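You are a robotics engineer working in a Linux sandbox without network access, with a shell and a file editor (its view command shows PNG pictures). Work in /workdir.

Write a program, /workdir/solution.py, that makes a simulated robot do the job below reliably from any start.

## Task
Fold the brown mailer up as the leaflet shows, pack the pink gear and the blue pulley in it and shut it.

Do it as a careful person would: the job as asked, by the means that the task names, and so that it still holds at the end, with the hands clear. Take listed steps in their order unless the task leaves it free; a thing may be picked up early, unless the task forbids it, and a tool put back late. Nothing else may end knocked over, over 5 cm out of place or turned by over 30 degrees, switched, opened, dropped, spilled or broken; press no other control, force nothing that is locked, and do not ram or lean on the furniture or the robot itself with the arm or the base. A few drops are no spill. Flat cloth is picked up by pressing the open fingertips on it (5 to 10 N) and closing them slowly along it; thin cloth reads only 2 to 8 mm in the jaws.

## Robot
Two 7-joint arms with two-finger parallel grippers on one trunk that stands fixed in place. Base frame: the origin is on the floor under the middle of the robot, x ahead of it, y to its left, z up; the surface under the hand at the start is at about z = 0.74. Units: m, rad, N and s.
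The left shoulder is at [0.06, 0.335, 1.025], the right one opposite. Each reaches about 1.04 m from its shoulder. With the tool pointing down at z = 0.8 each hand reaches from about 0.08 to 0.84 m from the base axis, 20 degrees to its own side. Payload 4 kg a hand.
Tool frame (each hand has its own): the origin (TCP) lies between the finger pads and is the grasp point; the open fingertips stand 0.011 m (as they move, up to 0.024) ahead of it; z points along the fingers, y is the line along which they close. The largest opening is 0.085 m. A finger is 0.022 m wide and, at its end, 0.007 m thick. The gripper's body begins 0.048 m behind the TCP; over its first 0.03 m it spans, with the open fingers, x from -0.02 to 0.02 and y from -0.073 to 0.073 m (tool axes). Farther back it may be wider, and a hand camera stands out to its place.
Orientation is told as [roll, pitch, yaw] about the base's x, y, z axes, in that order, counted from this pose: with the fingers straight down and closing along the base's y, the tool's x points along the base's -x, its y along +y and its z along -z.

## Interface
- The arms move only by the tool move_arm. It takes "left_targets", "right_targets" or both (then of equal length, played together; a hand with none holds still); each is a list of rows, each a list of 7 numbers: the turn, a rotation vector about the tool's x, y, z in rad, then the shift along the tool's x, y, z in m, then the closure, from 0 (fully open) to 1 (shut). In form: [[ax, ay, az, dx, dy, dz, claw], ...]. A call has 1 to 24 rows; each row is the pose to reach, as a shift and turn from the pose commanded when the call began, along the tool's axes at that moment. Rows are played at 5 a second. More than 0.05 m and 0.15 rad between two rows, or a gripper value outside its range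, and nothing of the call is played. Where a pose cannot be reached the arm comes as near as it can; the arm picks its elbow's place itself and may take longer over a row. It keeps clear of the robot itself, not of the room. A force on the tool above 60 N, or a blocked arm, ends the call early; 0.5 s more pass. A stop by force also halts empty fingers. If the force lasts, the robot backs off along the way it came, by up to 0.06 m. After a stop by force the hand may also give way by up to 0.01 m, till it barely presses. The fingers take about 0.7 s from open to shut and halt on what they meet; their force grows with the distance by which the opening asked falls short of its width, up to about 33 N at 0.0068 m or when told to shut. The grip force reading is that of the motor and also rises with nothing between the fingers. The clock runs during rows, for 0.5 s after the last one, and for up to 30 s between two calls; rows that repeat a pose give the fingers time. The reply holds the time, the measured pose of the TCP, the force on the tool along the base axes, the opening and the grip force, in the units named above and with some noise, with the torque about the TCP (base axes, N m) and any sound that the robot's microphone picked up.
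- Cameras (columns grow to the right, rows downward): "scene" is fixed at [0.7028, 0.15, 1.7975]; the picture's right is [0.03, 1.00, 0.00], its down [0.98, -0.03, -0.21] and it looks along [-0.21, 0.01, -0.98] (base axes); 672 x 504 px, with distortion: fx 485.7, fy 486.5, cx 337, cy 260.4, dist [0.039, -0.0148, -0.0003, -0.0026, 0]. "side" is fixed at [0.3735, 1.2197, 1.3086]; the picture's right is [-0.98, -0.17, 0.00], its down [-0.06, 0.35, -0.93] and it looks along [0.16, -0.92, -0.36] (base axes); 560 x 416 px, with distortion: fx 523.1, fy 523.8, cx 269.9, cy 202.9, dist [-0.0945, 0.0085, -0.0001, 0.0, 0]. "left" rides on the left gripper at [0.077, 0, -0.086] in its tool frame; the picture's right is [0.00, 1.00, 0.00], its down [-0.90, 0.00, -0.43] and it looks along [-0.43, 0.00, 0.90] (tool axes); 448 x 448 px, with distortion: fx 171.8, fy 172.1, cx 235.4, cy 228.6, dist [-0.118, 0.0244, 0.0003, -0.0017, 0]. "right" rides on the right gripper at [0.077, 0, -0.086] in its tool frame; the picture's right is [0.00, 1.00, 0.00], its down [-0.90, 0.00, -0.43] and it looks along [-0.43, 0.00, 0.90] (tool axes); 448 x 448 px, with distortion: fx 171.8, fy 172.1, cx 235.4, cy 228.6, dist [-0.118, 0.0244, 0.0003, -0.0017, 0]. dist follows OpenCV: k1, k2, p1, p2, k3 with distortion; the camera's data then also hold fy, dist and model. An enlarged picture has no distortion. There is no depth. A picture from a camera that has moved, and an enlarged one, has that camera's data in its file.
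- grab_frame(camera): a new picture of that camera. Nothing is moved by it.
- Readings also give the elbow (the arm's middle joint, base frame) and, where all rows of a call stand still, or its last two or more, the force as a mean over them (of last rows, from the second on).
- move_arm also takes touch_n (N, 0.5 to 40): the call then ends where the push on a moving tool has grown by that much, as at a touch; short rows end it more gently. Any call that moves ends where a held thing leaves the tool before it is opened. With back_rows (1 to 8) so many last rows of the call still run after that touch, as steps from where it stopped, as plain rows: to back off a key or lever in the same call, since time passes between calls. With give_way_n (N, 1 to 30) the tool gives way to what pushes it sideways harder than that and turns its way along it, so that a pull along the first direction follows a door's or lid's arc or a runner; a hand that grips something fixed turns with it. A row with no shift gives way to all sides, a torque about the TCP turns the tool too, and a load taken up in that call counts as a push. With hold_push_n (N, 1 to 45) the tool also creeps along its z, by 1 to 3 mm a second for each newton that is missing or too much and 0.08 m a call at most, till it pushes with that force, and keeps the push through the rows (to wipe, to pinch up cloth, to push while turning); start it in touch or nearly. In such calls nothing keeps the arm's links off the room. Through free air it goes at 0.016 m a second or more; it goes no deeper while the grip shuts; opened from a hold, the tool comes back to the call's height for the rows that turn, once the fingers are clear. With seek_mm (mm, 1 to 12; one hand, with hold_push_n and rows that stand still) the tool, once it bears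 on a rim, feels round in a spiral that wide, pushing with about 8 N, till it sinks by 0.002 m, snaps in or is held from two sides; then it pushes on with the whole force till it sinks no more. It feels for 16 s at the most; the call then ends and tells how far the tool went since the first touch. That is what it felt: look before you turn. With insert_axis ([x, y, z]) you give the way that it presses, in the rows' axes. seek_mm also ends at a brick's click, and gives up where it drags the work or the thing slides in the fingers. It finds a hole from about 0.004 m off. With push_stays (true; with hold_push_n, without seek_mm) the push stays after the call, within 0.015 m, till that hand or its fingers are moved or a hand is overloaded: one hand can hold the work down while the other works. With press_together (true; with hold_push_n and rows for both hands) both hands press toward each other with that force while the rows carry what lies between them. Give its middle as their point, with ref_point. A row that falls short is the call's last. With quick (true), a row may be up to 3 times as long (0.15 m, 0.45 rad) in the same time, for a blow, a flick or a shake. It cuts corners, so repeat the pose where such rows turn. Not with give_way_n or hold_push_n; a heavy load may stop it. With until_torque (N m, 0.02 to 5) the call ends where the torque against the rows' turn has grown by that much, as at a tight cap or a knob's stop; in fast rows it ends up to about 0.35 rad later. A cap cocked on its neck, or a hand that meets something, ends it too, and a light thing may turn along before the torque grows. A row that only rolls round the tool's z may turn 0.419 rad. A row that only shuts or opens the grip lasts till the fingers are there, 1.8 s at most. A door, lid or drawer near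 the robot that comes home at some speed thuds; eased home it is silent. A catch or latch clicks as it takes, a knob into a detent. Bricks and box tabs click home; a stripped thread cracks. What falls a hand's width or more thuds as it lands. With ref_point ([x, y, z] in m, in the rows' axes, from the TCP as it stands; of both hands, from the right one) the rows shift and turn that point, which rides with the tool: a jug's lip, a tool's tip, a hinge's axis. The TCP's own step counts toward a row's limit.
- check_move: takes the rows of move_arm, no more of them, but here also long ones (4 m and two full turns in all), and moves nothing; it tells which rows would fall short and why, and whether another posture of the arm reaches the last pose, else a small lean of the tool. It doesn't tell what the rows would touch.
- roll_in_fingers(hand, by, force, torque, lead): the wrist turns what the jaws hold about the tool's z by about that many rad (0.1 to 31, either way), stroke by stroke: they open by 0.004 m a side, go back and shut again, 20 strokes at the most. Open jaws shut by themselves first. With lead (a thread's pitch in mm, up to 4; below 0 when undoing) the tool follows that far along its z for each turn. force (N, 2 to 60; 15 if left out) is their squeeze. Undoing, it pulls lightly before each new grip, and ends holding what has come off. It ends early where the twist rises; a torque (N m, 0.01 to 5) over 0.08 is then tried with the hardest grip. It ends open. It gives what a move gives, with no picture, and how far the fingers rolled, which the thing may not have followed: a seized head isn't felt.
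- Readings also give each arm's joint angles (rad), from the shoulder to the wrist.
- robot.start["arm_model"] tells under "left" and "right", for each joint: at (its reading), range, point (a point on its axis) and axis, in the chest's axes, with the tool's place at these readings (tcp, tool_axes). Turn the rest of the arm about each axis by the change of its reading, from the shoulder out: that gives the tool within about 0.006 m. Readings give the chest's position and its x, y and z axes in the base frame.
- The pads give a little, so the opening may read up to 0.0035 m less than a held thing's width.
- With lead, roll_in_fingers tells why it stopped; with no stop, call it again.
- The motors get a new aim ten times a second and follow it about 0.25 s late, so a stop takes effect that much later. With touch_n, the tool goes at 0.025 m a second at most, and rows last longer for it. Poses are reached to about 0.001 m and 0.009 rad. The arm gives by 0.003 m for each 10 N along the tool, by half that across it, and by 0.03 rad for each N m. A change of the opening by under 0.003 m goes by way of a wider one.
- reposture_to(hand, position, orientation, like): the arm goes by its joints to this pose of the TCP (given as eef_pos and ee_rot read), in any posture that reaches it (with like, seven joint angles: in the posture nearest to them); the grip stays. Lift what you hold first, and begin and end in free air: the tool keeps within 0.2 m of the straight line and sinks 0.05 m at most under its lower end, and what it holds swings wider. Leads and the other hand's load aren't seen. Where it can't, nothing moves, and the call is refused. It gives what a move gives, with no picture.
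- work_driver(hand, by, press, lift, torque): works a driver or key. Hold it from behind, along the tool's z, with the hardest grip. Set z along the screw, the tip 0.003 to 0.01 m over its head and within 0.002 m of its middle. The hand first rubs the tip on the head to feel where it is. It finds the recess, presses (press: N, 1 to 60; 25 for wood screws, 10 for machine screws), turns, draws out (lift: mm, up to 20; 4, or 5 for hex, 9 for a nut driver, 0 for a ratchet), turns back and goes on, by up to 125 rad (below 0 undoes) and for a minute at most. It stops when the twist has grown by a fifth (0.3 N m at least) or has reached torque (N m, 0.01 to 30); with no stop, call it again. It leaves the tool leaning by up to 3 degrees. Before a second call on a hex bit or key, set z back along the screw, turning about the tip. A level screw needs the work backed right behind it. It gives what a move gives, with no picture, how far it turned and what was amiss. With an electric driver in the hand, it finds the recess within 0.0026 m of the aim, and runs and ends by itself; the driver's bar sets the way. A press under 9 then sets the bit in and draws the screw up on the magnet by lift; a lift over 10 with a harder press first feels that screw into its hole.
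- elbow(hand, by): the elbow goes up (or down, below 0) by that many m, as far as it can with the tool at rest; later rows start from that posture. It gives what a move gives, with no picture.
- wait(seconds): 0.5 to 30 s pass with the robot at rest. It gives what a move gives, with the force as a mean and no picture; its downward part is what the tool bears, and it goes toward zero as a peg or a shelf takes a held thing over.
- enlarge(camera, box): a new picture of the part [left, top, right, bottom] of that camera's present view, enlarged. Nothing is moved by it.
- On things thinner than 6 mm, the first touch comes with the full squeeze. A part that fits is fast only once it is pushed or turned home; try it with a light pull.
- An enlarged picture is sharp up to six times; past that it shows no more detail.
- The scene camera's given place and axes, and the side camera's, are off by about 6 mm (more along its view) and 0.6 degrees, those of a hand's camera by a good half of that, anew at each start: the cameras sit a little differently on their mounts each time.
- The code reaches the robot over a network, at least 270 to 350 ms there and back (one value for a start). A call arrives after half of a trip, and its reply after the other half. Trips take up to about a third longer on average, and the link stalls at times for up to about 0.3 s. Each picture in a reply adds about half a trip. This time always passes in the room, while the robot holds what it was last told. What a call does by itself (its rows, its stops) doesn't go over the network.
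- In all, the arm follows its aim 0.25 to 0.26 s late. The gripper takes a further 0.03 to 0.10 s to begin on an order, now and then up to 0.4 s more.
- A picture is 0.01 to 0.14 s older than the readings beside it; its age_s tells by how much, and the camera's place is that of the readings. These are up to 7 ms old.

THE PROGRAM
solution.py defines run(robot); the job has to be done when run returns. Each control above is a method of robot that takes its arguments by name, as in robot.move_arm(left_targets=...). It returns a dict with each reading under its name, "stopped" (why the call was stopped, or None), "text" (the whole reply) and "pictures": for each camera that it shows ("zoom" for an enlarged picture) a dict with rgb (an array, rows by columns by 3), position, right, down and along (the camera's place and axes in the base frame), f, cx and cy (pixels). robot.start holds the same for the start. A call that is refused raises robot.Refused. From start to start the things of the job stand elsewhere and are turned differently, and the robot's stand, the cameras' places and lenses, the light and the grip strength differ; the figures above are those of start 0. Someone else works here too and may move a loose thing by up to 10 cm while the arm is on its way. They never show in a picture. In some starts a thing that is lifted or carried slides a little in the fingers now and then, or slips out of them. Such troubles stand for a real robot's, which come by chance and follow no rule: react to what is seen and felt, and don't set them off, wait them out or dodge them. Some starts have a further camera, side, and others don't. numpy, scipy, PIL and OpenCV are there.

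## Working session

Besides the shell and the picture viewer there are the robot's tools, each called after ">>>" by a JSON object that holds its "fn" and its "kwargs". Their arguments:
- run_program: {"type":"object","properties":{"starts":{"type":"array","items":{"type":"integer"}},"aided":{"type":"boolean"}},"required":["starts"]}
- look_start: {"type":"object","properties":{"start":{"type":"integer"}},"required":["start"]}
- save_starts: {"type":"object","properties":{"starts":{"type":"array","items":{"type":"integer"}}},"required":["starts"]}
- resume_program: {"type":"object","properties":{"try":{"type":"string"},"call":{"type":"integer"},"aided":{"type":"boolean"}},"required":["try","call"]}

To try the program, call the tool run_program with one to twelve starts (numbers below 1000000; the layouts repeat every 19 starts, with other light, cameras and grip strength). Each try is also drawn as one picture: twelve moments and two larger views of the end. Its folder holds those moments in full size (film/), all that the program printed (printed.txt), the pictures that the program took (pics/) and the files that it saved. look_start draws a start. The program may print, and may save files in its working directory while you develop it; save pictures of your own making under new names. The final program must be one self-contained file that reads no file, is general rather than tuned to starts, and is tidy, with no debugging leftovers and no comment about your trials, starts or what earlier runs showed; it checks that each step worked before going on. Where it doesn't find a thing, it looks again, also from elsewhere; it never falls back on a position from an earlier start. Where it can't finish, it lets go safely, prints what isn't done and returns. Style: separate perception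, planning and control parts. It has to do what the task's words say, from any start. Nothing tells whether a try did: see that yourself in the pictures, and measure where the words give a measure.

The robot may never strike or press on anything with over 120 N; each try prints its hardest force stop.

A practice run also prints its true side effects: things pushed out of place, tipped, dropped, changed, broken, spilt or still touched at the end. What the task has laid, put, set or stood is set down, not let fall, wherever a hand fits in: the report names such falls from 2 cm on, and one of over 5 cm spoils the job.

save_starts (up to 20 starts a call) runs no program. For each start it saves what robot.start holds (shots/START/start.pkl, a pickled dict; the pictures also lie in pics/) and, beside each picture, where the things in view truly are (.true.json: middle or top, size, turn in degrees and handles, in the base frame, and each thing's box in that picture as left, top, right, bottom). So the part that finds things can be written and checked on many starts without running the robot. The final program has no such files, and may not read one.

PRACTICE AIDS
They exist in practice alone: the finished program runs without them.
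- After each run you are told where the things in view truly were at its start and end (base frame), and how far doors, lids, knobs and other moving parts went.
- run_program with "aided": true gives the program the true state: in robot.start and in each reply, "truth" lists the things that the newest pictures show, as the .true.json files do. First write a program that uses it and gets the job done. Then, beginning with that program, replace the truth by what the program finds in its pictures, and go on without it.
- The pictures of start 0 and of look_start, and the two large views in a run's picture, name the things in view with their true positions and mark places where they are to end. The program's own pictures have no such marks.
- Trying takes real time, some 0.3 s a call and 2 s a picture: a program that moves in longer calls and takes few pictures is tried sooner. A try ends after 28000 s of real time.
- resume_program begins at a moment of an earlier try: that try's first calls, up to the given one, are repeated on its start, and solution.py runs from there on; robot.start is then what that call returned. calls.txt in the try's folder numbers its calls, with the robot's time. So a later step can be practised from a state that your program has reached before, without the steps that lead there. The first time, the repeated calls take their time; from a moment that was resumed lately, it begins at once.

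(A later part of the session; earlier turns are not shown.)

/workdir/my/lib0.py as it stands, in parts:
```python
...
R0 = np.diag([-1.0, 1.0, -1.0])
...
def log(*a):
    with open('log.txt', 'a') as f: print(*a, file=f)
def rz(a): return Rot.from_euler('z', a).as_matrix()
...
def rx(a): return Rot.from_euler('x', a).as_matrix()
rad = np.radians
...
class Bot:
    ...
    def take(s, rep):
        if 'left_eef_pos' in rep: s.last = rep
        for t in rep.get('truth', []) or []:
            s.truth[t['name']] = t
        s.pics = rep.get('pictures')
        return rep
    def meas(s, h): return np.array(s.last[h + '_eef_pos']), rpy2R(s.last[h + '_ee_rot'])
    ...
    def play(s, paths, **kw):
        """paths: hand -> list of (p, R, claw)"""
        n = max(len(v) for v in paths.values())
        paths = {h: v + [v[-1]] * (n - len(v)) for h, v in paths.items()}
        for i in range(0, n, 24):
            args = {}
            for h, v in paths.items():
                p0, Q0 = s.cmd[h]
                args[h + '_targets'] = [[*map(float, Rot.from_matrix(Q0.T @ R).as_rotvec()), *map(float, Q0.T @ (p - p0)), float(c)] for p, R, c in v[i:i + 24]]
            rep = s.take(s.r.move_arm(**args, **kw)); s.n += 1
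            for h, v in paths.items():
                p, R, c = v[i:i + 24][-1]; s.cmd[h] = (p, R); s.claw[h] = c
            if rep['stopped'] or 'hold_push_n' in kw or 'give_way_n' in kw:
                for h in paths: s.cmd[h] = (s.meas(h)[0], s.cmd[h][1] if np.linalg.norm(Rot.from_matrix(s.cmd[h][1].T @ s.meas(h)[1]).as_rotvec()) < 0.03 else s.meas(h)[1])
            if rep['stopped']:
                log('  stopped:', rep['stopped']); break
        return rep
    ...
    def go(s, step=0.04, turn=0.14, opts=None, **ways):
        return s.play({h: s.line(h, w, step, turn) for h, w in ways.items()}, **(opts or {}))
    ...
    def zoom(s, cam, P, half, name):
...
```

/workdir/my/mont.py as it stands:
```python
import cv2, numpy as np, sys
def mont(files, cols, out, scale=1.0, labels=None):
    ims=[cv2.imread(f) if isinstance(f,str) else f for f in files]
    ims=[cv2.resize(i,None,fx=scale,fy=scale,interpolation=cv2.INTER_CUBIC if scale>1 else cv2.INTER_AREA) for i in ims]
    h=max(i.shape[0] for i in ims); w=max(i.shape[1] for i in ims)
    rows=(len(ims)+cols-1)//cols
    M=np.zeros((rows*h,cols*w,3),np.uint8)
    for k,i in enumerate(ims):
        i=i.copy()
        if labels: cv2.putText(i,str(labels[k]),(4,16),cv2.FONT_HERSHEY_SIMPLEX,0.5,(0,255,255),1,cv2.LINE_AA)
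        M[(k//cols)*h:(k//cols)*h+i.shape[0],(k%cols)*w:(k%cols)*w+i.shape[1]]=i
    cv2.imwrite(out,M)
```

View /workdir/my/m1.png

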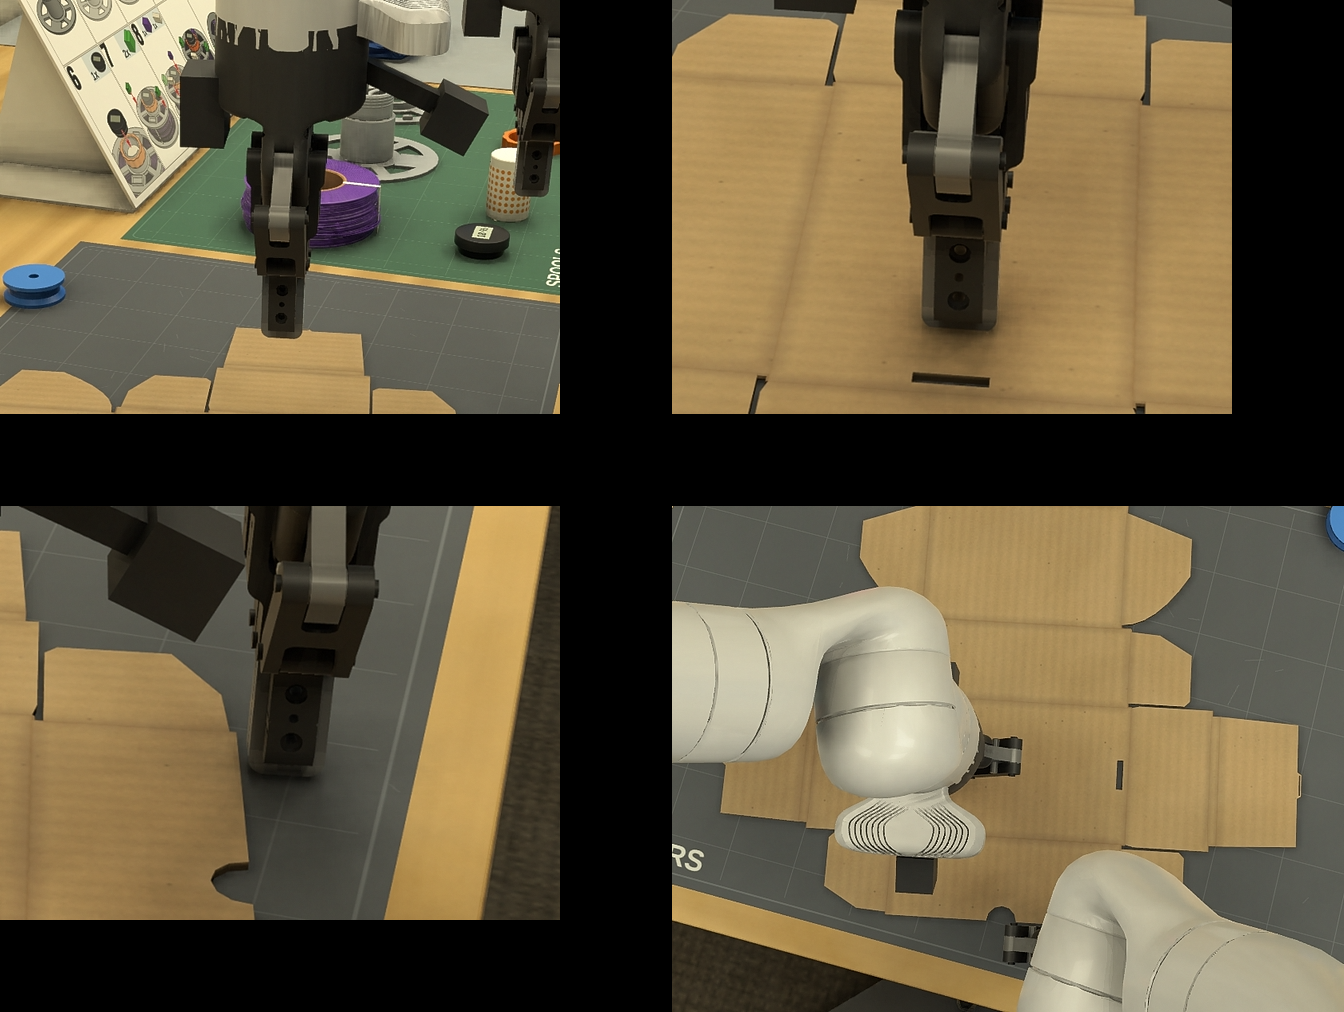

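```bash
cd /workdir; cat > my/e2.py <<'E'
def run(robot):
    b = Bot(robot)
    m = b.truth['brown mailer']; c = np.array(m['centre']); c[2] = 0.74; M = rz(rad(-78.7))
    W = lambda x, y, z: c + M @ np.array([x, y, z]) / 1000
    Rd = rz(rad(11.3)) @ R0
    def st(tag):
        o=f'{tag:8s} t{b.last["time_s"]}'
        for h in ('left','right'):
            p,R=b.meas(h); o+=f' | {np.round((p-b.cmd[h][0])*1000,1)} {np.round(Rot.from_matrix(R@b.cmd[h][1].T).as_rotvec()*1000)}'
        log(o)
    b.go(left=[(None,)], right=[(None,)]); st('none')
    b.go(left=[(W(-100, 0, 100), Rd, 1)], right=[(W(100, 0, 100), Rd, 1)]); st('move')
    b.take(robot.wait(seconds=1)); st('wait')
    b.take(robot.wait(seconds=3)); st('wait3')
    b.go(left=[(None,)], right=[(None,)]); st('none')
    b.go(left=[(None,)], right=[(None,)]); st('none')
    for d in ([0,0,.5],[0,0,.5],[0,0,.5],[0,0,-.5],[0,0,-.5],[0,0,-.5],[1,0,0],[1,0,0],[-1,0,0],[-1,0,0],[0,1,0],[0,1,0],[0,-2,0],[0,0,30],[0,0,-30],[30,0,0],[-30,0,0],[0,30,0],[0,-30,0],[0,0,100],[0,0,-100],[100,0,0],[-100,0,0],[0,100,0],[0,-100,0]):
        d=np.array(d)/1000
        b.go(left=[(b.cmd['left'][0]+d,)], right=[(b.cmd['right'][0]+d,)]); st(str(d*1000).replace(' ',''))
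    for d in ([0,0,100],[0,0,-100],[100,0,0],[-100,0,0],[0,100,0],[0,-100,0]):
        d=np.array(d)/1000
        b.go(left=[(b.cmd['left'][0]+d,)], right=[(b.cmd['right'][0]+d,)],step=0.008); st('s'+str(d*1000).replace(' ',''))
    b.go(left=[(None,rx(0.6)@Rd)], right=[(None,rx(-0.6)@Rd)]); st('tilt')
    b.go(left=[(None,Rd)], right=[(None,Rd)]); st('back')
    for x in (70,60,50,40):
        rep=b.go(left=[(W(-x, 0, 100),)], right=[(W(x, 0, 100),)],step=0.004,opts=dict(touch_n=5)); st(f'x{x}'); log(rep['text'].split('\n')[-1])
E
cat my/lib0.py my/e2.py > solution.py
```

```text
(no output)
```

>>> {"fn": "run_program", "kwargs": {"starts": [1], "aided": true}}

```text
start 1: the program ran to its end; ended at 73 s after 43 calls; force stops 0; side effects: none; picture: runs/004_start1/film.png
truly, at the start (base frame, m): brown mailer middle [0.442, -0.028, 0.741], turned -79.0 degrees; pink gear middle [0.668, 0.164, 0.748], turned -8.0 degrees; brown mailer inside top [0.446, -0.027, 0.743], turned -79.0 degrees; blue pulley middle [0.696, -0.239, 0.748], turned 82.0 degrees; brown mailer left back ear middle [0.5, 0.094, 0.741], turned to 0.0 degrees (shut 90.0, open 0.0); brown mailer left lid wing middle [0.581, 0.102, 0.741], turned to 0.0 degrees (shut 90.0, open 0.0); brown mailer left wall top middle [0.412, 0.122, 0.741], turned to -0.0 degrees (shut 90.0, open 0.0); brown mailer left inner wall middle [0.405, 0.154, 0.741], turned to -0.0 degrees (shut 90.0, open 0.0); brown mailer left outer wall middle [0.418, 0.089, 0.741], turned to -0.0 degrees (shut 90.0, open 0.0); brown mailer back wall middle [0.522, -0.011, 0.741], turned to -0.0 degrees (shut 90.0, open 0.0); brown mailer lid middle [0.601, 0.005, 0.741], turned to -0.0 degrees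 (shut 90.0, open 0.0); heat sink middle [0.48, 0.335, 0.746], turned -93.0 degrees; brown mailer right inner wall middle [0.479, -0.21, 0.741], turned to -0.0 degrees (shut 90.0, open 0.0); brown mailer right wall top middle [0.472, -0.177, 0.741], turned to -0.0 degrees (shut 90.0, open 0.0); brown mailer left front ear middle [0.342, 0.062, 0.741], turned to -0.0 degrees (shut 90.0, open 0.0); heat sink middle [0.42, 0.335, 0.746], turned -85.0 degrees
truly, at the end (base frame, m): brown mailer middle [0.442, -0.028, 0.741], turned -79.0 degrees; pink gear middle [0.668, 0.164, 0.748], turned -8.0 degrees; brown mailer inside top [0.446, -0.027, 0.743], turned -79.0 degrees; blue pulley middle [0.696, -0.239, 0.748], turned 82.0 degrees; brown mailer right outer wall middle [0.465, -0.144, 0.741], turned to -0.0 degrees (shut 90.0, open 0.0); brown mailer left outer wall middle [0.418, 0.089, 0.741], turned to -0.0 degrees (shut 90.0, open 0.0); brown mailer right wall top middle [0.472, -0.177, 0.741], turned to -0.0 degrees (shut 90.0, open 0.0); brown mailer right back ear middle [0.542, -0.117, 0.741], turned to 0.0 degrees (shut 90.0, open 0.0); brown mailer left back ear middle [0.5, 0.094, 0.741], turned to 0.0 degrees (shut 90.0, open 0.0); brown mailer right front ear middle [0.384, -0.149, 0.741], turned to -0.0 degrees (shut 90.0, open 0.0); brown mailer left wall top middle [0.412, 0.122, 0.741], turned to -0.0 degrees (shut 90.0, open 0.0); brown mailer left front ear middle [0.342, 0.062, 0.741], turned to -0.0 degrees (shut 90.0, open 0.0); brown mailer back wall middle [0.522, -0.011, 0.741], turned to -0.0 degrees (shut 90.0, open 0.0); brown mailer front wall middle [0.362, -0.044, 0.741], turned to 0.0 degrees (shut 90.0, open 0.0); brown mailer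 right inner wall middle [0.479, -0.21, 0.741], turned to -0.0 degrees (shut 90.0, open 0.0); brown mailer left inner wall middle [0.405, 0.154, 0.741], turned to -0.0 degrees (shut 90.0, open 0.0)
truly, parts that move: brown mailer left back ear turns from 90 (shut) to 0 (open) degrees: 0 at the start, 0 to 0 on the way, 0 at the end; brown mailer left lid wing turns from 90 (shut) to 0 (open) degrees: 0 at the start, 0 to 0 on the way, 0 at the end; brown mailer left wall top turns from 90 (shut) to 0 (open) degrees: -0 at the start, -0 to -0 on the way, -0 at the end; brown mailer left inner wall turns from 90 (shut) to 0 (open) degrees: -0 at the start, -0 to -0 on the way, -0 at the end; brown mailer left outer wall turns from 90 (shut) to 0 (open) degrees: -0 at the start, -0 to -0 on the way, -0 at the end; brown mailer back wall turns from 90 (shut) to 0 (open) degrees: -0 at the start, -0 to -0 on the way, -0 at the end; brown mailer lid turns from 90 (shut) to 0 (open) degrees: -0 at the start, -0 to -0 on the way, -0 at the end; brown mailer right inner wall turns from 90 (shut) to 0 (open) degrees: -0 at the start, -0 to -0 on the way, -0 at the end
```

```bash
cd /workdir; cat $(ls -d runs/* | tail -1)/log.txt
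```

```text
none     t0.9 | [0. 0. 0.] [0. 2. 0.] | [0.  0.  0.1] [0. 0. 0.]
move     t3.0 | [0.2 2.3 0.8] [ 0. -2.  2.] | [-0.5  3.7  1. ] [-3.  4. -0.]
wait     t4.8 | [0.1 2.1 0.7] [-0.  0. -0.] | [-0.5  3.6  1.6] [-0.  2. -0.]
wait3    t8.6 | [0.1 2.2 0.7] [-0.  0. -0.] | [-0.5  3.6  1.6] [-0.  2. -0.]
none     t9.7 | [0.1 2.1 0.7] [-0.  0. -0.] | [-0.5  3.6  1.6] [-0.  2. -0.]
none     t10.7 | [0.1 2.2 0.7] [-0.  0. -0.] | [-0.5  3.6  1.6] [-0.  2. -0.]
[0.0.0.5] t11.8 | [0.2 1.1 0. ] [-0.  0. -0.] | [-0.3  2.7  1.2] [-0.  2. -0.]
[0.0.0.5] t12.8 | [ 0.2  1.2 -0.5] [-0.  0. -0.] | [-0.3  2.8  0.7] [-0.  2. -0.]
[0.0.0.5] t13.8 | [0.4 0.1 0.2] [-0.  0. -0.] | [0.1 1.9 0. ] [-0.  2. -0.]
[0.0.-0.5] t14.8 | [-0.8 -0.2  0.5] [-0.  0. -0.] | [-0.4  0.6 -0.1] [-0.  2. -1.]
[0.0.-0.5] t15.9 | [ 0.6 -0.7 -0.2] [-0.  0. -0.] | [-0.3  1.   0.6] [-0.  2. -0.]
[0.0.-0.5] t16.9 | [0.1 0.2 0.6] [-0.  0. -0.] | [-0.1  0.6  0.2] [-0.  2. -0.]
[1.0.0.] t18.0 | [ 0.3  0.6 -0.4] [-0.  0. -0.] | [-1.  -0.1  0. ] [-0.  2. -0.]
[1.0.0.] t19.0 | [ 0.7  0.8 -0.3] [-0.  0. -0.] | [-0.2  0.3  0.4] [-0.  2. -0.]
[-1.0.0.] t20.1 | [ 0.1  0.6 -0.5] [-0.  0. -0.] | [0.7 0.3 0.3] [-0.  2. -0.]
[-1.0.0.] t21.1 | [ 0.5  0.3 -0.3] [-0.  0. -0.] | [ 0.8  0.1 -0.7] [-0.  2. -0.]
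[0.1.0.] t22.2 | [ 0.1  1.3 -0.2] [-0.  0. -0.] | [ 0.7 -0.  -0.7] [-0.  2. -0.]
[0.1.0.] t23.2 | [-0.   0.1 -0.2] [-0.  0. -0.] | [ 0.2 -0.2 -0.8] [-0.  2. -0.]
[0.-2.0.] t24.3 | [ 0.2  1.2 -0.3] [-0.  0. -0.] | [ 0.6 -0.2  0.2] [-0.  2. -0.]
[0.0.30.] t26.1 | [-1.6  0.5 -0.7] [-0.  0. -0.] | [ 0.1  0.2 -0.6] [-0.  2. -0.]
[0.0.-30.] t27.9 | [-1.3  1.7  0. ] [-0.  0. -0.] | [0.3 0.1 1.8] [-0.  2. -0.]
[30.0.0.] t28.9 | [0.2 0.2 0.8] [-0.  2. -0.] | [ 0.2 -0.8 -0.2] [ 1.  4. -1.]
[-30.0.0.] t30.0 | [ 1.  -1.4  0.5] [ 1. -4. -0.] | [-1.3 -0.3 -0.9] [ 0.  0. -0.]
[0.30.0.] t31.0 | [ 1.  -0.2 -1.8] [-2. -0. -0.] | [ 0.4 -0.8 -2.5] [-3.  5. -2.]
[0.-30.0.] t32.1 | [-1.5 -0.5 -0.4] [2. 0. 2.] | [ 1.2  0.5 -1.4] [ 2.  0. -0.]
[0.0.100.] t33.7 | [-2.5  0.4  0.4] [-2. -2.  1.] | [-0.2  0.3 -0.6] [-0.  2. -2.]
[0.0.-100.] t35.3 | [-3.5 -2.6 -2.1] [ 2.  0. -0.] | [0.3 0.4 0.3] [-1.  4. -0.]
[100.0.0.] t36.7 | [-2.2 -0.2  0.2] [-1.  3.  2.] | [-0.8 -0.2  0.6] [ 1.  7. -0.]
[-100.0.0.] t38.1 | [-0.3  1.1  1.9] [ 1. -6. -0.] | [1.  2.  0.6] [ 0. -2. -2.]
[0.100.0.] t39.6 | [-0.5 -1.4  2.4] [-3. -1. -0.] | [0.7 2.3 2.8] [-3.  5. -1.]
[0.-100.0.] t41.0 | [ 2.7 -2.2  0. ] [4. 1. 2.] | [-1.   2.1  2.8] [ 4.  1. -0.]
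s[0.0.100.] t44.5 | [-0.  -0.3  1.2] [ 0. -2. -0.] | [-0.5  0.6  0.2] [-0.  2. -2.]
s[0.0.-100.] t47.9 | [-0.  -1.2  0.5] [-0.  0. -0.] | [0.7 0.6 0.1] [-1.  3. -0.]
s[100.0.0.] t51.4 | [ 1.   1.3 -0.5] [-0.  2. -0.] | [ 0.   0.8 -0.7] [ 1.  3. -0.]
s[-100.0.0.] t54.8 | [ 0.7 -1.1  0.5] [ 0. -2. -0.] | [0.7 0.7 0.5] [-0.  2. -0.]
s[0.100.0.] t58.3 | [-0.3 -0.9 -0.7] [-0.  0. -0.] | [-0.3  0.7  0.4] [-0.  2. -0.]
s[0.-100.0.] t61.7 | [ 0.5 -0.3 -1. ] [ 2.  0. -0.] | [-0.3  1.2 -0.1] [ 2.  2. -0.]
  stopped: stopped in row 3 (left hand): the arm was blocked (arm near the other arm); the commanded pose is now the measured one
tilt     t63.0 | [0. 0. 0.] [0. 0. 0.] | [0. 0. 0.] [0. 0. 0.]
back     t64.2 | [0.3 0.8 1. ] [ 1. -6.  2.] | [ 0.1 -0.6  0.6] [-3. -3. -1.]
x70      t66.6 | [-0.4 -0.9  0.1] [-1.  5.  2.] | [ 0.7 -1.  -0.5] [-3. -3. -1.]
stops so far: 1
x60      t68.1 | [0.5 1.6 0.6] [-3.  5. -0.] | [ 1.  -0.6 -0.3] [-2. -0. -3.]
stops so far: 1
  stopped: stopped in row 3 (left hand): the force on the tool changed by as much as was asked (hand on the other arm); the commanded pose now lies on the row's line, as far along as the tool got
x50      t69.4 | [0. 0. 0.] [-6.  4.  2.] | [0. 0. 0.] [ 5.  1. -2.]
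stopped in row 3 (left hand): the force on the tool changed by as much as was asked (hand on the other arm); the commanded pose now lies on the row's line, as far along as the tool got
  stopped: stopped in row 3 (right hand): the force on the tool changed by as much as was asked (hand on the other arm); the commanded pose now lies on the row's line, as far along as the tool got
x40      t73.1 | [0. 0. 0.] [-3.  5.  2.] | [0. 0. 0.] [ 3.  1. -3.]
stopped in row 3 (right hand): the force on the tool changed by as much as was asked (hand on the other arm); the commanded pose now lies on the row's line, as far along as the tool got
```

```bash
cd /workdir; cat > my/e3.py <<'E'
def run(robot):
    b = Bot(robot)
    m = b.truth['brown mailer']; c = np.array(m['centre']); c[2] = 0.74; M = rz(rad(-78.7))
    W = lambda x, y, z: c + M @ np.array([x, y, z]) / 1000
    L = lambda p: M.T @ (p - c) * 1000
    Rd = rz(rad(11.3)) @ R0
    def st(tag, h='right'):
        rep=b.take(robot.wait(seconds=0.6))
        T={t['name']:t for t in rep.get('truth',[])}
        log(f'{tag:8s} t{b.last["time_s"]} p{np.round(L(b.meas(h)[0]),1)} F{np.round(M.T@np.array(rep.get(h+"_mean force",rep[h+"_force"])),2)} fw', T.get('brown mailer front wall',{}).get('now'), T.get('brown mailer',{}).get('centre'),T.get('brown mailer',{}).get('tilt'))
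    Rl = rx(rad(-25)) @ Rd
    tipl = W(-60, 10, 3)
    b.go(left=[(tipl - Rl[:,2]*0.024 + [0,0,0.1], Rl, 1),(tipl - Rl[:,2]*0.024 + [0,0,0.015],)], right=[(W(60, -130, 150), Rd, 1),(W(60, -130, 40),)])
    b.go(left=[(b.cmd['left'][0]-[0,0,0.025],)], step=0.003, opts=dict(touch_n=2))
    b.play({'left':[(*b.cmd['left'],1)]*4}, hold_push_n=15, push_stays=True)
    b.go(right=[(W(60, -130, 15),)], step=0.003, opts=dict(touch_n=2)); st('mat')
    b.go(right=[(b.meas('right')[0]+[0,0,0.0005],)]); st('up')
    b.take(robot.grab_frame(camera='right'))
    b.go(right=[(b.cmd['right'][0]+M@[0,0.012,0],)], step=0.001, opts=dict(touch_n=2)); st('edge')
    p0=L(b.cmd['right'][0]); r=60.0
    for a in (3,6,10,15,20,30):
        b.go(right=[(W(p0[0], p0[1]+1+r*(1-np.cos(rad(a))), p0[2]+r*np.sin(rad(a))),)], step=0.002); st(f'a{a}')
    b.zoom('side', W(60,-100,30), 0.12, 'g1')
    st('x')
    z=p0[2]+30
    for amax in (45,60,75,90,105,120,135):
        # finger's lower leading corner at height h
        h=30 if amax<=90 else 30
        y=-51.5-11-2-h/np.tan(rad(amax)) if amax<=90 else -51.5-11-2-h/np.tan(rad(amax))
        b.go(right=[(W(60,y,24+h),)],step=0.005); st(f'to{amax}')
        b.go(right=[(W(60,-130,24+h),)],step=0.01); st(f' back')
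    b.take(robot.wait(seconds=10)); st('10s')
    b.take(robot.wait(seconds=30)); st('40s')
    b.zoom('side', W(60,-50,30), 0.15, 'g2')
    b.zoom('scene', W(0,0,20), 0.25, 'g3')
E
cat my/lib0.py my/e3.py > solution.py
```

```text
(no output)
```

>>> {"fn": "run_program", "kwargs": {"starts": [1], "aided": true}}

```text
start 1: the program ran to its end; ended at 143 s after 58 calls; force stops 0; side effects: mailer is still touched; picture: runs/005_start1/film.png
truly, at the start (base frame, m): brown mailer middle [0.442, -0.028, 0.741], turned -79.0 degrees; pink gear middle [0.668, 0.164, 0.748], turned -8.0 degrees; brown mailer inside top [0.446, -0.027, 0.743], turned -79.0 degrees; blue pulley middle [0.696, -0.239, 0.748], turned 82.0 degrees; brown mailer left back ear middle [0.5, 0.094, 0.741], turned to 0.0 degrees (shut 90.0, open 0.0); brown mailer left lid wing middle [0.581, 0.102, 0.741], turned to 0.0 degrees (shut 90.0, open 0.0); brown mailer left wall top middle [0.412, 0.122, 0.741], turned to -0.0 degrees (shut 90.0, open 0.0); brown mailer left inner wall middle [0.405, 0.154, 0.741], turned to -0.0 degrees (shut 90.0, open 0.0); brown mailer left outer wall middle [0.418, 0.089, 0.741], turned to -0.0 degrees (shut 90.0, open 0.0); brown mailer back wall middle [0.522, -0.011, 0.741], turned to -0.0 degrees (shut 90.0, open 0.0); brown mailer lid middle [0.601, 0.005, 0.741], turned to -0.0 degrees (shut 90.0, open 0.0); heat sink middle [0.48, 0.335, 0.746], turned -93.0 degrees; brown mailer right inner wall middle [0.479, -0.21, 0.741], turned to -0.0 degrees (shut 90.0, open 0.0); brown mailer right wall top middle [0.472, -0.177, 0.741], turned to -0.0 degrees (shut 90.0, open 0.0); brown mailer left front ear middle [0.342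, 0.062, 0.741], turned to -0.0 degrees (shut 90.0, open 0.0); heat sink middle [0.42, 0.335, 0.746], turned -85.0 degrees
truly, at the end (base frame, m): brown mailer middle [0.444, -0.032, 0.741], turned -79.0 degrees; pink gear middle [0.668, 0.164, 0.748], turned -8.0 degrees; brown mailer inside top [0.448, -0.031, 0.743], turned -79.0 degrees; blue pulley middle [0.696, -0.239, 0.748], turned 82.0 degrees; brown mailer left outer wall middle [0.42, 0.085, 0.742], turned to 0.1 degrees (shut 90.0, open 0.0); brown mailer left back ear middle [0.502, 0.09, 0.742], turned to 0.0 degrees (shut 90.0, open 0.0); brown mailer left wall top middle [0.414, 0.118, 0.742], turned to -0.0 degrees (shut 90.0, open 0.0); brown mailer right front ear middle [0.386, -0.153, 0.742], turned to -0.0 degrees (shut 90.0, open 0.0); brown mailer front wall middle [0.364, -0.048, 0.742], turned to 0.0 degrees (shut 90.0, open 0.0); brown mailer back wall middle [0.524, -0.015, 0.741], turned to 0.0 degrees (shut 90.0, open 0.0); brown mailer left front ear middle [0.344, 0.058, 0.742], turned to 0.0 degrees (shut 90.0, open 0.0); brown mailer left inner wall middle [0.407, 0.151, 0.742], turned to -0.0 degrees (shut 90.0, open 0.0); brown mailer right outer wall middle [0.468, -0.148, 0.742], turned to 0.0 degrees (shut 90.0, open 0.0); brown mailer left lid wing middle [0.583, 0.098, 0.741], turned to 0.0 degrees (shut 90.0, open 0.0); brown mailer lid middle [0.603, 0.001, 0.742], turned to -0.0 degrees (shut 90.0, open 0.0); brown mailer right wall top middle [0.474, -0.181, 0.742], turned to -0.0 degrees (shut 90.0, open 0.0)
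truly, parts that move: brown mailer left back ear turns from 90 (shut) to 0 (open) degrees: 0 at the start, 0 to 0 on the way, 0 at the end; brown mailer left lid wing turns from 90 (shut) to 0 (open) degrees: 0 at the start, 0 to 0 on the way, 0 at the end; brown mailer left wall top turns from 90 (shut) to 0 (open) degrees: -0 at the start, -0 to -0 on the way, -0 at the end; brown mailer left inner wall turns from 90 (shut) to 0 (open) degrees: -0 at the start, -0 to -0 on the way, -0 at the end; brown mailer left outer wall turns from 90 (shut) to 0 (open) degrees: -0 at the start, -0 to 0.1 on the way, 0.1 at the end; brown mailer back wall turns from 90 (shut) to 0 (open) degrees: -0 at the start, -0 to -0 on the way, 0 at the end; brown mailer lid turns from 90 (shut) to 0 (open) degrees: -0 at the start, -0 to -0 on the way, -0 at the end; brown mailer right inner wall turns from 90 (shut) to 0 (open) degrees: -0 at the start, -0 to -0 on the way, -0 at the end
```

```bash
cd /workdir; cat > my/show.py <<'E'
import sys,glob; sys.path.insert(0,'/workdir/my')
from mont import *
d=sorted(glob.glob('/workdir/runs/*'))[-1] if len(sys.argv)<2 or sys.argv[1]=='-' else sorted(glob.glob('/workdir/runs/'+sys.argv[1]+'*'))[-1]
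pat=sys.argv[2] if len(sys.argv)>2 else 'g*.png'
fs=sorted(glob.glob(d+'/'+pat))
cols=int(sys.argv[3]) if len(sys.argv)>3 else 3
sc=float(sys.argv[4]) if len(sys.argv)>4 else 0.8
if fs: mont(fs,min(cols,len(fs)),'/workdir/my/m1.png',sc,[f.split('/')[-1][:-4] for f in fs])
E
cut -c1-150 $(ls -d runs/* | tail -1)/log.txt; python3 my/show.py
```

```text
  stopped: stopped in row 7 (left hand): the force on the tool changed by as much as was asked; the commanded pose now lies on the row's line, as far 
  stopped: stopped in row 8 (right hand): the force on the tool changed by as much as was asked; the commanded pose now lies on the row's line, as far
mat      t10.6 p[  57.9 -129.4   23.7] F[ 0.02 -0.12 -0.16] fw 0.1 [0.443, -0.03, 0.741] 0
up       t13.1 p[  57.6 -128.5   23.9] F[0.5  0.74 1.63] fw 0.1 [0.443, -0.03, 0.741] 0
  stopped: stopped in row 6 (right hand): the force on the tool changed by as much as was asked; the commanded pose now lies on the row's line, as far
edge     t17.1 p[  58.8 -124.6   23.9] F[-0.91  0.4   1.76] fw 0.1 [0.443, -0.03, 0.741] 0
a3       t19.8 p[  58.8 -123.4   27.4] F[ 0.19 -0.28 -0.02] fw 0.1 [0.443, -0.03, 0.741] 0
a6       t22.5 p[  57.6 -123.7   29.2] F[ 0.15  0.34 -0.08] fw 0.1 [0.443, -0.03, 0.741] 0
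a10      t25.4 p[  58.5 -124.    33.7] F[-0.21  0.3  -0.03] fw 0.1 [0.443, -0.03, 0.741] 0
a15      t28.2 p[  59.  -121.2   39.2] F[-0.02  0.05  0.11] fw 0.1 [0.443, -0.03, 0.741] 0
a20      t31.1 p[  58.6 -119.9   43.7] F[ 0.09 -0.09  0.  ] fw 0.1 [0.443, -0.03, 0.741] 0
a30      t34.5 p[  58.6 -115.    53.9] F[-0.14  0.2   0.04] fw 0.1 [0.443, -0.03, 0.741] 0
x        t36.5 p[  58.7 -115.    53.9] F[ 0.07 -0.07  0.03] fw 0.1 [0.443, -0.03, 0.741] 0
to45     t39.8 p[ 61.  -94.7  53.9] F[0.13 0.13 0.01] fw 0.1 [0.443, -0.03, 0.741] 0
 back    t42.9 p[  61.3 -130.8   54.4] F[ 0.04 -0.17 -0.03] fw 0.1 [0.443, -0.031, 0.741] 0
to60     t47.2 p[ 60.6 -82.1  55.6] F[ 0.38 -0.27  0.07] fw 0.1 [0.444, -0.031, 0.741] 0
 back    t50.5 p[  60.7 -130.4   54.6] F[-0.11 -0.1   0.07] fw 0.1 [0.444, -0.031, 0.741] 0
to75     t55.1 p[ 59.8 -73.1  54.6] F[-0.12  0.07  0.22] fw 0.1 [0.444, -0.031, 0.741] 0
 back    t58.6 p[  60.8 -129.6   54.8] F[-0.24  0.23 -0.18] fw 0.1 [0.444, -0.031, 0.741] 0
to90     t63.7 p[ 59.9 -64.4  53.3] F[-0.3  -0.12 -0.16] fw 0.1 [0.444, -0.031, 0.741] 0
 back    t67.4 p[  60.1 -130.3   53.4] F[0.   0.27 0.26] fw 0.1 [0.444, -0.031, 0.741] 0
to105    t72.7 p[ 60.1 -57.2  53.8] F[ 0.06  0.14 -0.12] fw 0.1 [0.444, -0.031, 0.741] 0
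 back    t76.6 p[  60.  -132.    53.9] F[ 0.06 -0.03 -0.1 ] fw 0.1 [0.444, -0.031, 0.741] 0
to120    t82.2 p[ 60.1 -47.9  55.5] F[ 0.13 -0.07  0.12] fw 0.1 [0.444, -0.031, 0.741] 0
 back    t86.3 p[  61.2 -128.8   53.5] F[ 0.11 -0.02 -0.12] fw 0.1 [0.444, -0.031, 0.741] 0
to135    t92.6 p[ 60.3 -35.   54.5] F[ 0.01 -0.16 -0.21] fw 0.1 [0.444, -0.031, 0.741] 0
 back    t96.9 p[  61.4 -130.8   53.1] F[ 0.01 -0.   -0.09] fw 0.1 [0.444, -0.031, 0.741] 0
10s      t109.2 p[  61.4 -130.8   53.1] F[-0.06 -0.14 -0.03] fw 0.1 [0.444, -0.031, 0.741] 0
40s      t141.4 p[  61.5 -130.8   53.1] F[-0.01  0.17  0.12] fw 0.0 [0.444, -0.032, 0.741] 0
```

View /workdir/my/m1.png

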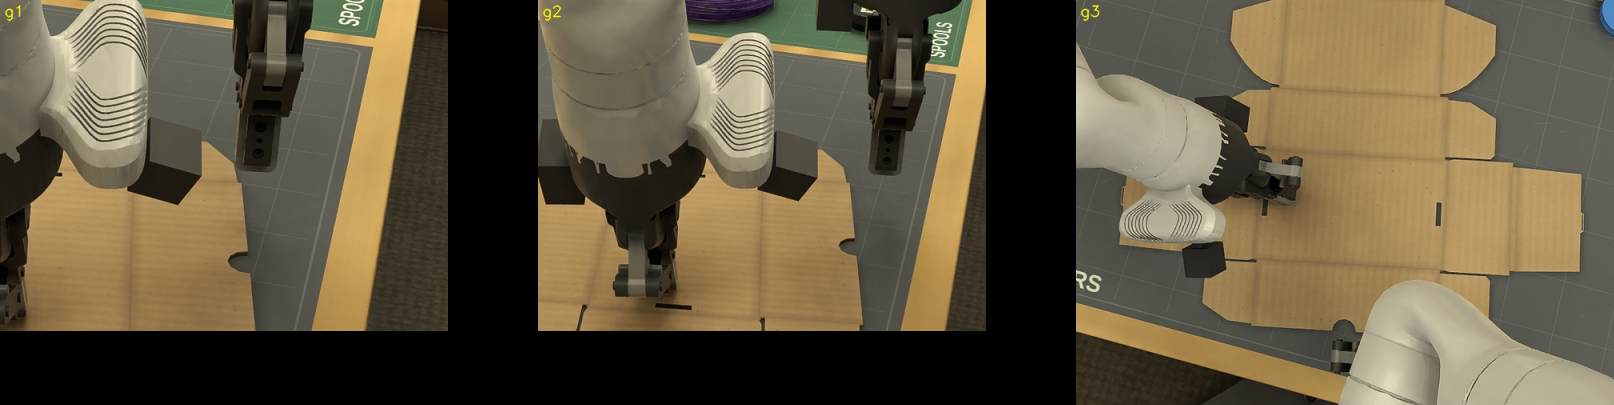

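```bash
cd /workdir; sed -i "s/log('  stopped:', rep\['stopped'\]); break/log('  stopped:', rep['stopped'][8:75].replace('the force on the tool changed by as much as was asked','touch').split(';')[0]); break/" my/lib0.py; cat > my/e3.py <<'E'
def run(robot):
    b = Bot(robot)
    m = b.truth['brown mailer']; c = np.array(m['centre']); c[2] = 0.74; M = rz(rad(-78.7))
    W = lambda x, y, z: c + M @ np.array([x, y, z]) / 1000
    L = lambda p: M.T @ (p - c) * 1000
    Rd = rz(rad(11.3)) @ R0
    def st(tag, h='right'):
        rep=b.take(robot.wait(seconds=0.6))
        T={t['name']:t for t in rep.get('truth',[])}
        log(f'{tag:6s} p{np.round(L(b.meas(h)[0]),1)} F{np.round(M.T@np.array(rep.get(h+"_mean force",rep[h+"_force"])),1)} Fl{np.round(M.T@np.array(rep["left_mean force"]),0)} fw', T.get('brown mailer front wall',{}).get('now'), np.round(L(np.array(T['brown mailer']['centre']))),T.get('brown mailer',{}).get('tilt'))
    Rl = rx(rad(-25)) @ Rd
    tipl = W(-50, 10, 3)
    b.go(left=[(tipl - Rl[:,2]*0.024 + [0,0,0.1], Rl, 1),(tipl - Rl[:,2]*0.024 + [0,0,0.015],)], right=[(W(60, -130, 150), Rd, 1),(W(60, -130, 40),)])
    b.go(left=[(b.cmd['left'][0]-[0,0,0.025],)], step=0.003, opts=dict(touch_n=2))
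    b.go(left=[(b.cmd['left'][0]-[0,0,0.004],)], step=0.001)
    b.go(right=[(W(60, -130, 15),)], step=0.003, opts=dict(touch_n=2)); st('mat')
    b.go(right=[(b.meas('right')[0]+[0,0,0.0005],)]); st('up')
    b.take(robot.grab_frame(camera='right'))
    b.go(right=[(b.cmd['right'][0]+M@[0,0.012,0],)], step=0.001, opts=dict(touch_n=5)); st('edge')
    p0=L(b.cmd['right'][0]); r=60.0
    for dy,dz in ((1.5,3),(3,8),(5,14),(8,20),(12,28)):
        b.go(right=[(W(p0[0], p0[1]+dy, p0[2]+dz),)], step=0.002); st(f'a{dz}')
    b.zoom('side', W(60,-100,30), 0.12, 'g1')
    b.take(robot.grab_frame(camera='right'))
    st('x')
    for amax in (45,60,75,90,105,120,135):
        h=30
        y=-51.5-11-2-h/np.tan(rad(amax))
        b.go(right=[(W(60,y,24+h),)],step=0.005); st(f'to{amax}')
        b.go(right=[(W(60,-130,24+h),)],step=0.01); st(f' back')
    b.take(robot.wait(seconds=10)); st('10s')
    b.take(robot.wait(seconds=30)); st('40s')
    b.zoom('side', W(60,-50,30), 0.15, 'g2')
    b.zoom('scene', W(0,0,20), 0.25, 'g3')
E
cat my/lib0.py my/e3.py > solution.py
```

```text
(no output)
```

>>> {"fn": "run_program", "kwargs": {"starts": [1], "aided": true}}

```text
start 1: the program ran to its end; ended at 142 s after 57 calls; force stops 0; side effects: mailer is still touched; picture: runs/006_start1/film.png
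truly, at the start (base frame, m): brown mailer middle [0.442, -0.028, 0.741], turned -79.0 degrees; pink gear middle [0.668, 0.164, 0.748], turned -8.0 degrees; brown mailer inside top [0.446, -0.027, 0.743], turned -79.0 degrees; blue pulley middle [0.696, -0.239, 0.748], turned 82.0 degrees; brown mailer left back ear middle [0.5, 0.094, 0.741], turned to 0.0 degrees (shut 90.0, open 0.0); brown mailer left lid wing middle [0.581, 0.102, 0.741], turned to 0.0 degrees (shut 90.0, open 0.0); brown mailer left wall top middle [0.412, 0.122, 0.741], turned to -0.0 degrees (shut 90.0, open 0.0); brown mailer left inner wall middle [0.405, 0.154, 0.741], turned to -0.0 degrees (shut 90.0, open 0.0); brown mailer left outer wall middle [0.418, 0.089, 0.741], turned to -0.0 degrees (shut 90.0, open 0.0); brown mailer back wall middle [0.522, -0.011, 0.741], turned to -0.0 degrees (shut 90.0, open 0.0); brown mailer lid middle [0.601, 0.005, 0.741], turned to -0.0 degrees (shut 90.0, open 0.0); heat sink middle [0.48, 0.335, 0.746], turned -93.0 degrees; brown mailer right inner wall middle [0.479, -0.21, 0.741], turned to -0.0 degrees (shut 90.0, open 0.0); brown mailer right wall top middle [0.472, -0.177, 0.741], turned to -0.0 degrees (shut 90.0, open 0.0); brown mailer left front ear middle [0.342, 0.062, 0.741], turned to -0.0 degrees (shut 90.0, open 0.0); heat sink middle [0.42, 0.335, 0.746], turned -85.0 degrees
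truly, at the end (base frame, m): brown mailer middle [0.447, -0.027, 0.741], turned -77.0 degrees; pink gear middle [0.668, 0.164, 0.748], turned -8.0 degrees; brown mailer inside top [0.451, -0.026, 0.743], turned -77.0 degrees; blue pulley middle [0.696, -0.239, 0.748], turned 82.0 degrees; brown mailer left outer wall middle [0.419, 0.089, 0.741], turned to 0.0 degrees (shut 90.0, open 0.0); brown mailer left back ear middle [0.5, 0.096, 0.742], turned to 0.0 degrees (shut 90.0, open 0.0); brown mailer right front ear middle [0.393, -0.15, 0.742], turned to -0.0 degrees (shut 90.0, open 0.0); brown mailer front wall middle [0.367, -0.046, 0.741], turned to 0.0 degrees (shut 90.0, open 0.0); brown mailer left wall top middle [0.411, 0.122, 0.741], turned to -0.0 degrees (shut 90.0, open 0.0); brown mailer back wall middle [0.527, -0.008, 0.741], turned to 0.0 degrees (shut 90.0, open 0.0); brown mailer left front ear middle [0.343, 0.059, 0.742], turned to 0.0 degrees (shut 90.0, open 0.0); brown mailer left inner wall middle [0.403, 0.154, 0.741], turned to 0.0 degrees (shut 90.0, open 0.0); brown mailer right outer wall middle [0.475, -0.143, 0.741], turned to -0.0 degrees (shut 90.0, open 0.0); brown mailer left lid wing middle [0.582, 0.108, 0.741], turned to 0.0 degrees (shut 90.0, open 0.0); brown mailer lid middle [0.605, 0.011, 0.741], turned to -0.0 degrees (shut 90.0, open 0.0); brown mailer right wall top middle [0.482, -0.176, 0.741], turned to -0.0 degrees (shut 90.0, open 0.0)
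truly, parts that move: brown mailer left back ear turns from 90 (shut) to 0 (open) degrees: 0 at the start, 0 to 0 on the way, 0 at the end; brown mailer left lid wing turns from 90 (shut) to 0 (open) degrees: 0 at the start, 0 to 0 on the way, 0 at the end; brown mailer left wall top turns from 90 (shut) to 0 (open) degrees: -0 at the start, -0 to -0 on the way, -0 at the end; brown mailer left inner wall turns from 90 (shut) to 0 (open) degrees: -0 at the start, -0 to -0 on the way, 0 at the end; brown mailer left outer wall turns from 90 (shut) to 0 (open) degrees: -0 at the start, -0 to -0 on the way, 0 at the end; brown mailer back wall turns from 90 (shut) to 0 (open) degrees: -0 at the start, -0 to -0 on the way, 0 at the end; brown mailer lid turns from 90 (shut) to 0 (open) degrees: -0 at the start, -0 to -0 on the way, -0 at the end; brown mailer right inner wall turns from 90 (shut) to 0 (open) degrees: -0 at the start, -0 to -0 on the way, 0 at the end
```

```bash
cd /workdir; cut -c1-150 $(ls -d runs/* | tail -1)/log.txt; python3 my/show.py
```

```text
  stopped: in row 6 (left hand): the force on the tool changed by as much as w
  stopped: in row 8 (right hand): the force on the tool changed by as much as 
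mat    p[  60.  -129.1   23.9] F[-0.3 -0.  -0.1] Fl[ 1. -0.  2.] fw 0.0 [0. 0. 1.] 0
up     p[  60.  -129.1   23.9] F[-0.  -0.   0.1] Fl[ 1. -0.  3.] fw 0.0 [0. 0. 1.] 0
  stopped: in row 12 (right hand): the force on the tool changed by as much as
edge   p[  58.6 -117.9   23.9] F[ 0.   0.1 -0.3] Fl[ 0. -0.  1.] fw -0.0 [-0.  4.  2.] 0
a3     p[  58.6 -116.3   26.5] F[ 0.2 -0.5  0.1] Fl[0. 0. 1.] fw 0.0 [-0.  5.  1.] 0
a8     p[  58.9 -115.8   31.3] F[ 0.   0.  -0.1] Fl[-0.  0.  1.] fw 0.0 [-0.  5.  1.] 0
a14    p[  59.4 -112.6   38.2] F[ 0.3  0.3 -0. ] Fl[-0.  0.  1.] fw 0.0 [-0.  5.  1.] 0
a20    p[  59.5 -109.5   44. ] F[-0.1  0.2  0.1] Fl[ 0. -0.  1.] fw 0.0 [-0.  5.  1.] 0
a28    p[  59.4 -105.1   51.4] F[-0.3  0.  -0.3] Fl[0. 0. 1.] fw 0.0 [-0.  5.  1.] 0
x      p[  59.4 -105.    51.4] F[-0.1 -0.   0.2] Fl[-0. -0.  1.] fw 0.0 [-0.  5.  1.] 0
to45   p[ 61.  -94.9  53.5] F[0.1 0.1 0.2] Fl[-0.  0.  1.] fw 0.0 [-0.  5.  1.] 0
 back  p[  62.  -130.7   55. ] F[-0.  0.  0.] Fl[-0.  0.  1.] fw 0.0 [-0.  5.  1.] 0
to60   p[ 61.6 -82.3  55.2] F[-0.   0.1 -0.1] Fl[ 0. -0.  1.] fw 0.0 [-0.  5.  1.] 0
 back  p[  61.9 -130.2   54.3] F[ 0.4 -0.3  0.1] Fl[-0. -0.  1.] fw 0.0 [-0.  5.  1.] 0
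to75   p[ 60.4 -73.4  53.9] F[-0.2  0.2  0.2] Fl[ 0. -0.  1.] fw 0.0 [-0.  5.  1.] 0
 back  p[  61.2 -129.3   55.1] F[ 0.  -0.   0.1] Fl[ 0. -1.  0.] fw 0.0 [-0.  5.  1.] 0
to90   p[ 60.8 -64.2  53.5] F[-0.2 -0.2 -0. ] Fl[-0. -0.  1.] fw 0.0 [-0.  5.  1.] 0
 back  p[  60.9 -130.1   53.1] F[ 0.  -0.  -0.2] Fl[-0. -0.  1.] fw 0.0 [-0.  5.  1.] 0
to105  p[ 60.9 -56.9  53.9] F[ 0.  -0.1  0. ] Fl[-0.  0.  1.] fw 0.0 [-0.  5.  1.] 0
 back  p[  60.4 -132.    53.8] F[ 0.  -0.3 -0.1] Fl[-0. -0.  1.] fw 0.0 [-0.  5.  1.] 0
to120  p[ 60.9 -47.5  55.1] F[ 0.  -0.1  0.1] Fl[-0.  0.  1.] fw 0.0 [-0.  5.  1.] 0
 back  p[  61.8 -128.8   53.1] F[-0.2 -0.   0. ] Fl[-0. -0.  1.] fw 0.0 [-0.  5.  1.] 0
to135  p[ 60.8 -35.   54.2] F[-0.  -0.1  0.1] Fl[-0. -0.  1.] fw 0.0 [-0.  5.  1.] 0
 back  p[  62.2 -129.8   53.2] F[-0.2 -0.1 -0.1] Fl[-0. -0.  1.] fw 0.0 [-0.  5.  1.] 0
10s    p[  62.2 -129.8   53.2] F[0.2 0.  0.2] Fl[ 0. -0.  1.] fw 0.0 [-0.  5.  1.] 0
40s    p[  62.2 -129.8   53.2] F[-0.   0.1  0.2] Fl[-0. -0.  0.] fw 0.0 [-0.  5.  1.] 0
```

View /workdir/my/m1.png

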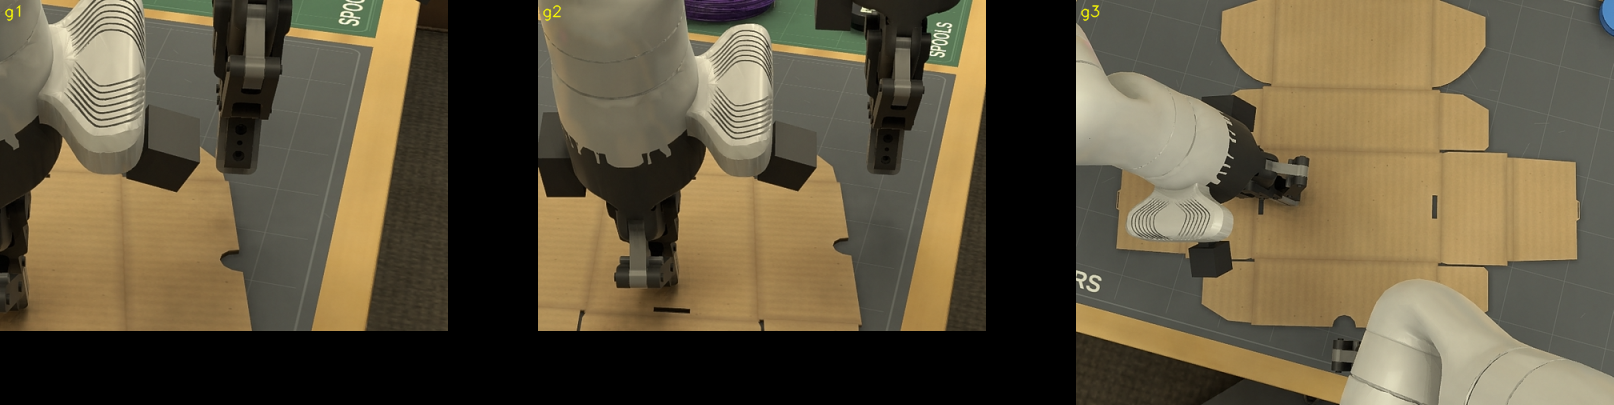

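```bash
cd /workdir; sed -i "s/rep\['stopped'\]\[8:75\].replace('the force on the tool changed by as much as was asked','touch')/rep['stopped'][8:].replace('the force on the tool changed by as much as was asked','touch')/" my/lib0.py; cat > my/e3.py <<'E'
def run(robot):
    b = Bot(robot)
    m = b.truth['brown mailer']; c = np.array(m['centre']); c[2] = 0.74; M = rz(rad(-78.7))
    W = lambda x, y, z: c + M @ np.array([x, y, z]) / 1000
    L = lambda p: M.T @ (p - c) * 1000
    Rd = rz(rad(11.3)) @ R0
    def st(tag, h='right'):
        rep=b.take(robot.wait(seconds=0.6))
        T={t['name']:t for t in rep.get('truth',[])}
        a=T.get('brown mailer front wall',{}).get('now')
        log(f'{tag:6s} p{np.round(L(b.meas(h)[0]),1)} F{np.round(M.T@np.array(rep.get(h+"_mean force",rep[h+"_force"])),1)} Fl{np.round(M.T@np.array(rep["left_mean force"]),0)} fw',a , np.round(L(np.array(T['brown mailer']['centre']))),T.get('brown mailer',{}).get('tilt'))
        return a
    Rl = rz(rad(179)) @ Rd
    b.go(left=[(W(-50,30,200), Rl, 0.1),(W(0,35,100),),(W(0,35,28),)], right=[(W(100, -170, 200), Rd, 1),(W(25, -130, 100),),(W(25, -130, 40),)])
    b.go(left=[(b.cmd['left'][0]-[0,0,0.025],)], step=0.003, opts=dict(touch_n=2))
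    b.play({'left':[(*b.cmd['left'],0.1)]*6}, hold_push_n=20, push_stays=True)
    b.go(right=[(W(25, -130, 15),)], step=0.003, opts=dict(touch_n=2)); st('mat')
    b.go(right=[(b.meas('right')[0]+[0,0,0.0005],)]); st('up')
    b.take(robot.grab_frame(camera='right'))
    b.go(right=[(b.cmd['right'][0]+M@[0,0.012,0],)], step=0.001, opts=dict(touch_n=5)); st('edge')
    p0=L(b.cmd['right'][0]); r=60.0
    for dy,dz in ((1.5,0),(2.5,3),(4,8),(6,14),(9,20),(12,28)):
        b.go(right=[(W(p0[0], p0[1]+dy, p0[2]+dz),)], step=0.002); a=st(f'a{dz}')
    b.zoom('side', W(0,-50,60), 0.2, 'g1')
    b.take(robot.grab_frame(camera='right'))
    a=st('x')
    if not a or a<5: return
    # lean the holding hand back out of the way
    Rr=Rot.from_rotvec(M@[rad(30),0,0]).as_matrix()@Rd
    for amax in (45,60,75,90,105,120):
        h=30
        y=-51.5-11-2-h/np.tan(rad(amax))
        b.go(right=[(W(25,y,h+5)-Rr[:,2]*0.024,Rr)],step=0.005); st(f'to{amax}')
        b.go(right=[(W(25,-130,h+5)-Rr[:,2]*0.024,)],step=0.01); st(f' back')
    b.take(robot.wait(seconds=10)); st('10s')
    b.take(robot.wait(seconds=30)); st('40s')
    b.zoom('side', W(60,-50,30), 0.15, 'g2')
    b.zoom('scene', W(0,0,20), 0.25, 'g3')
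E
sed -i 's/M@\[rad(30),0,0\]/M@[rad(30),0,0]/' my/e3.py; python3 -c "
import numpy as np
from scipy.spatial.transform import Rotation as R
print(R.from_rotvec([0.5,0,0]).apply([0,0,-1]))"; cat my/lib0.py my/e3.py > solution.py
```

```text
[ 0.          0.47942554 -0.87758256]
```

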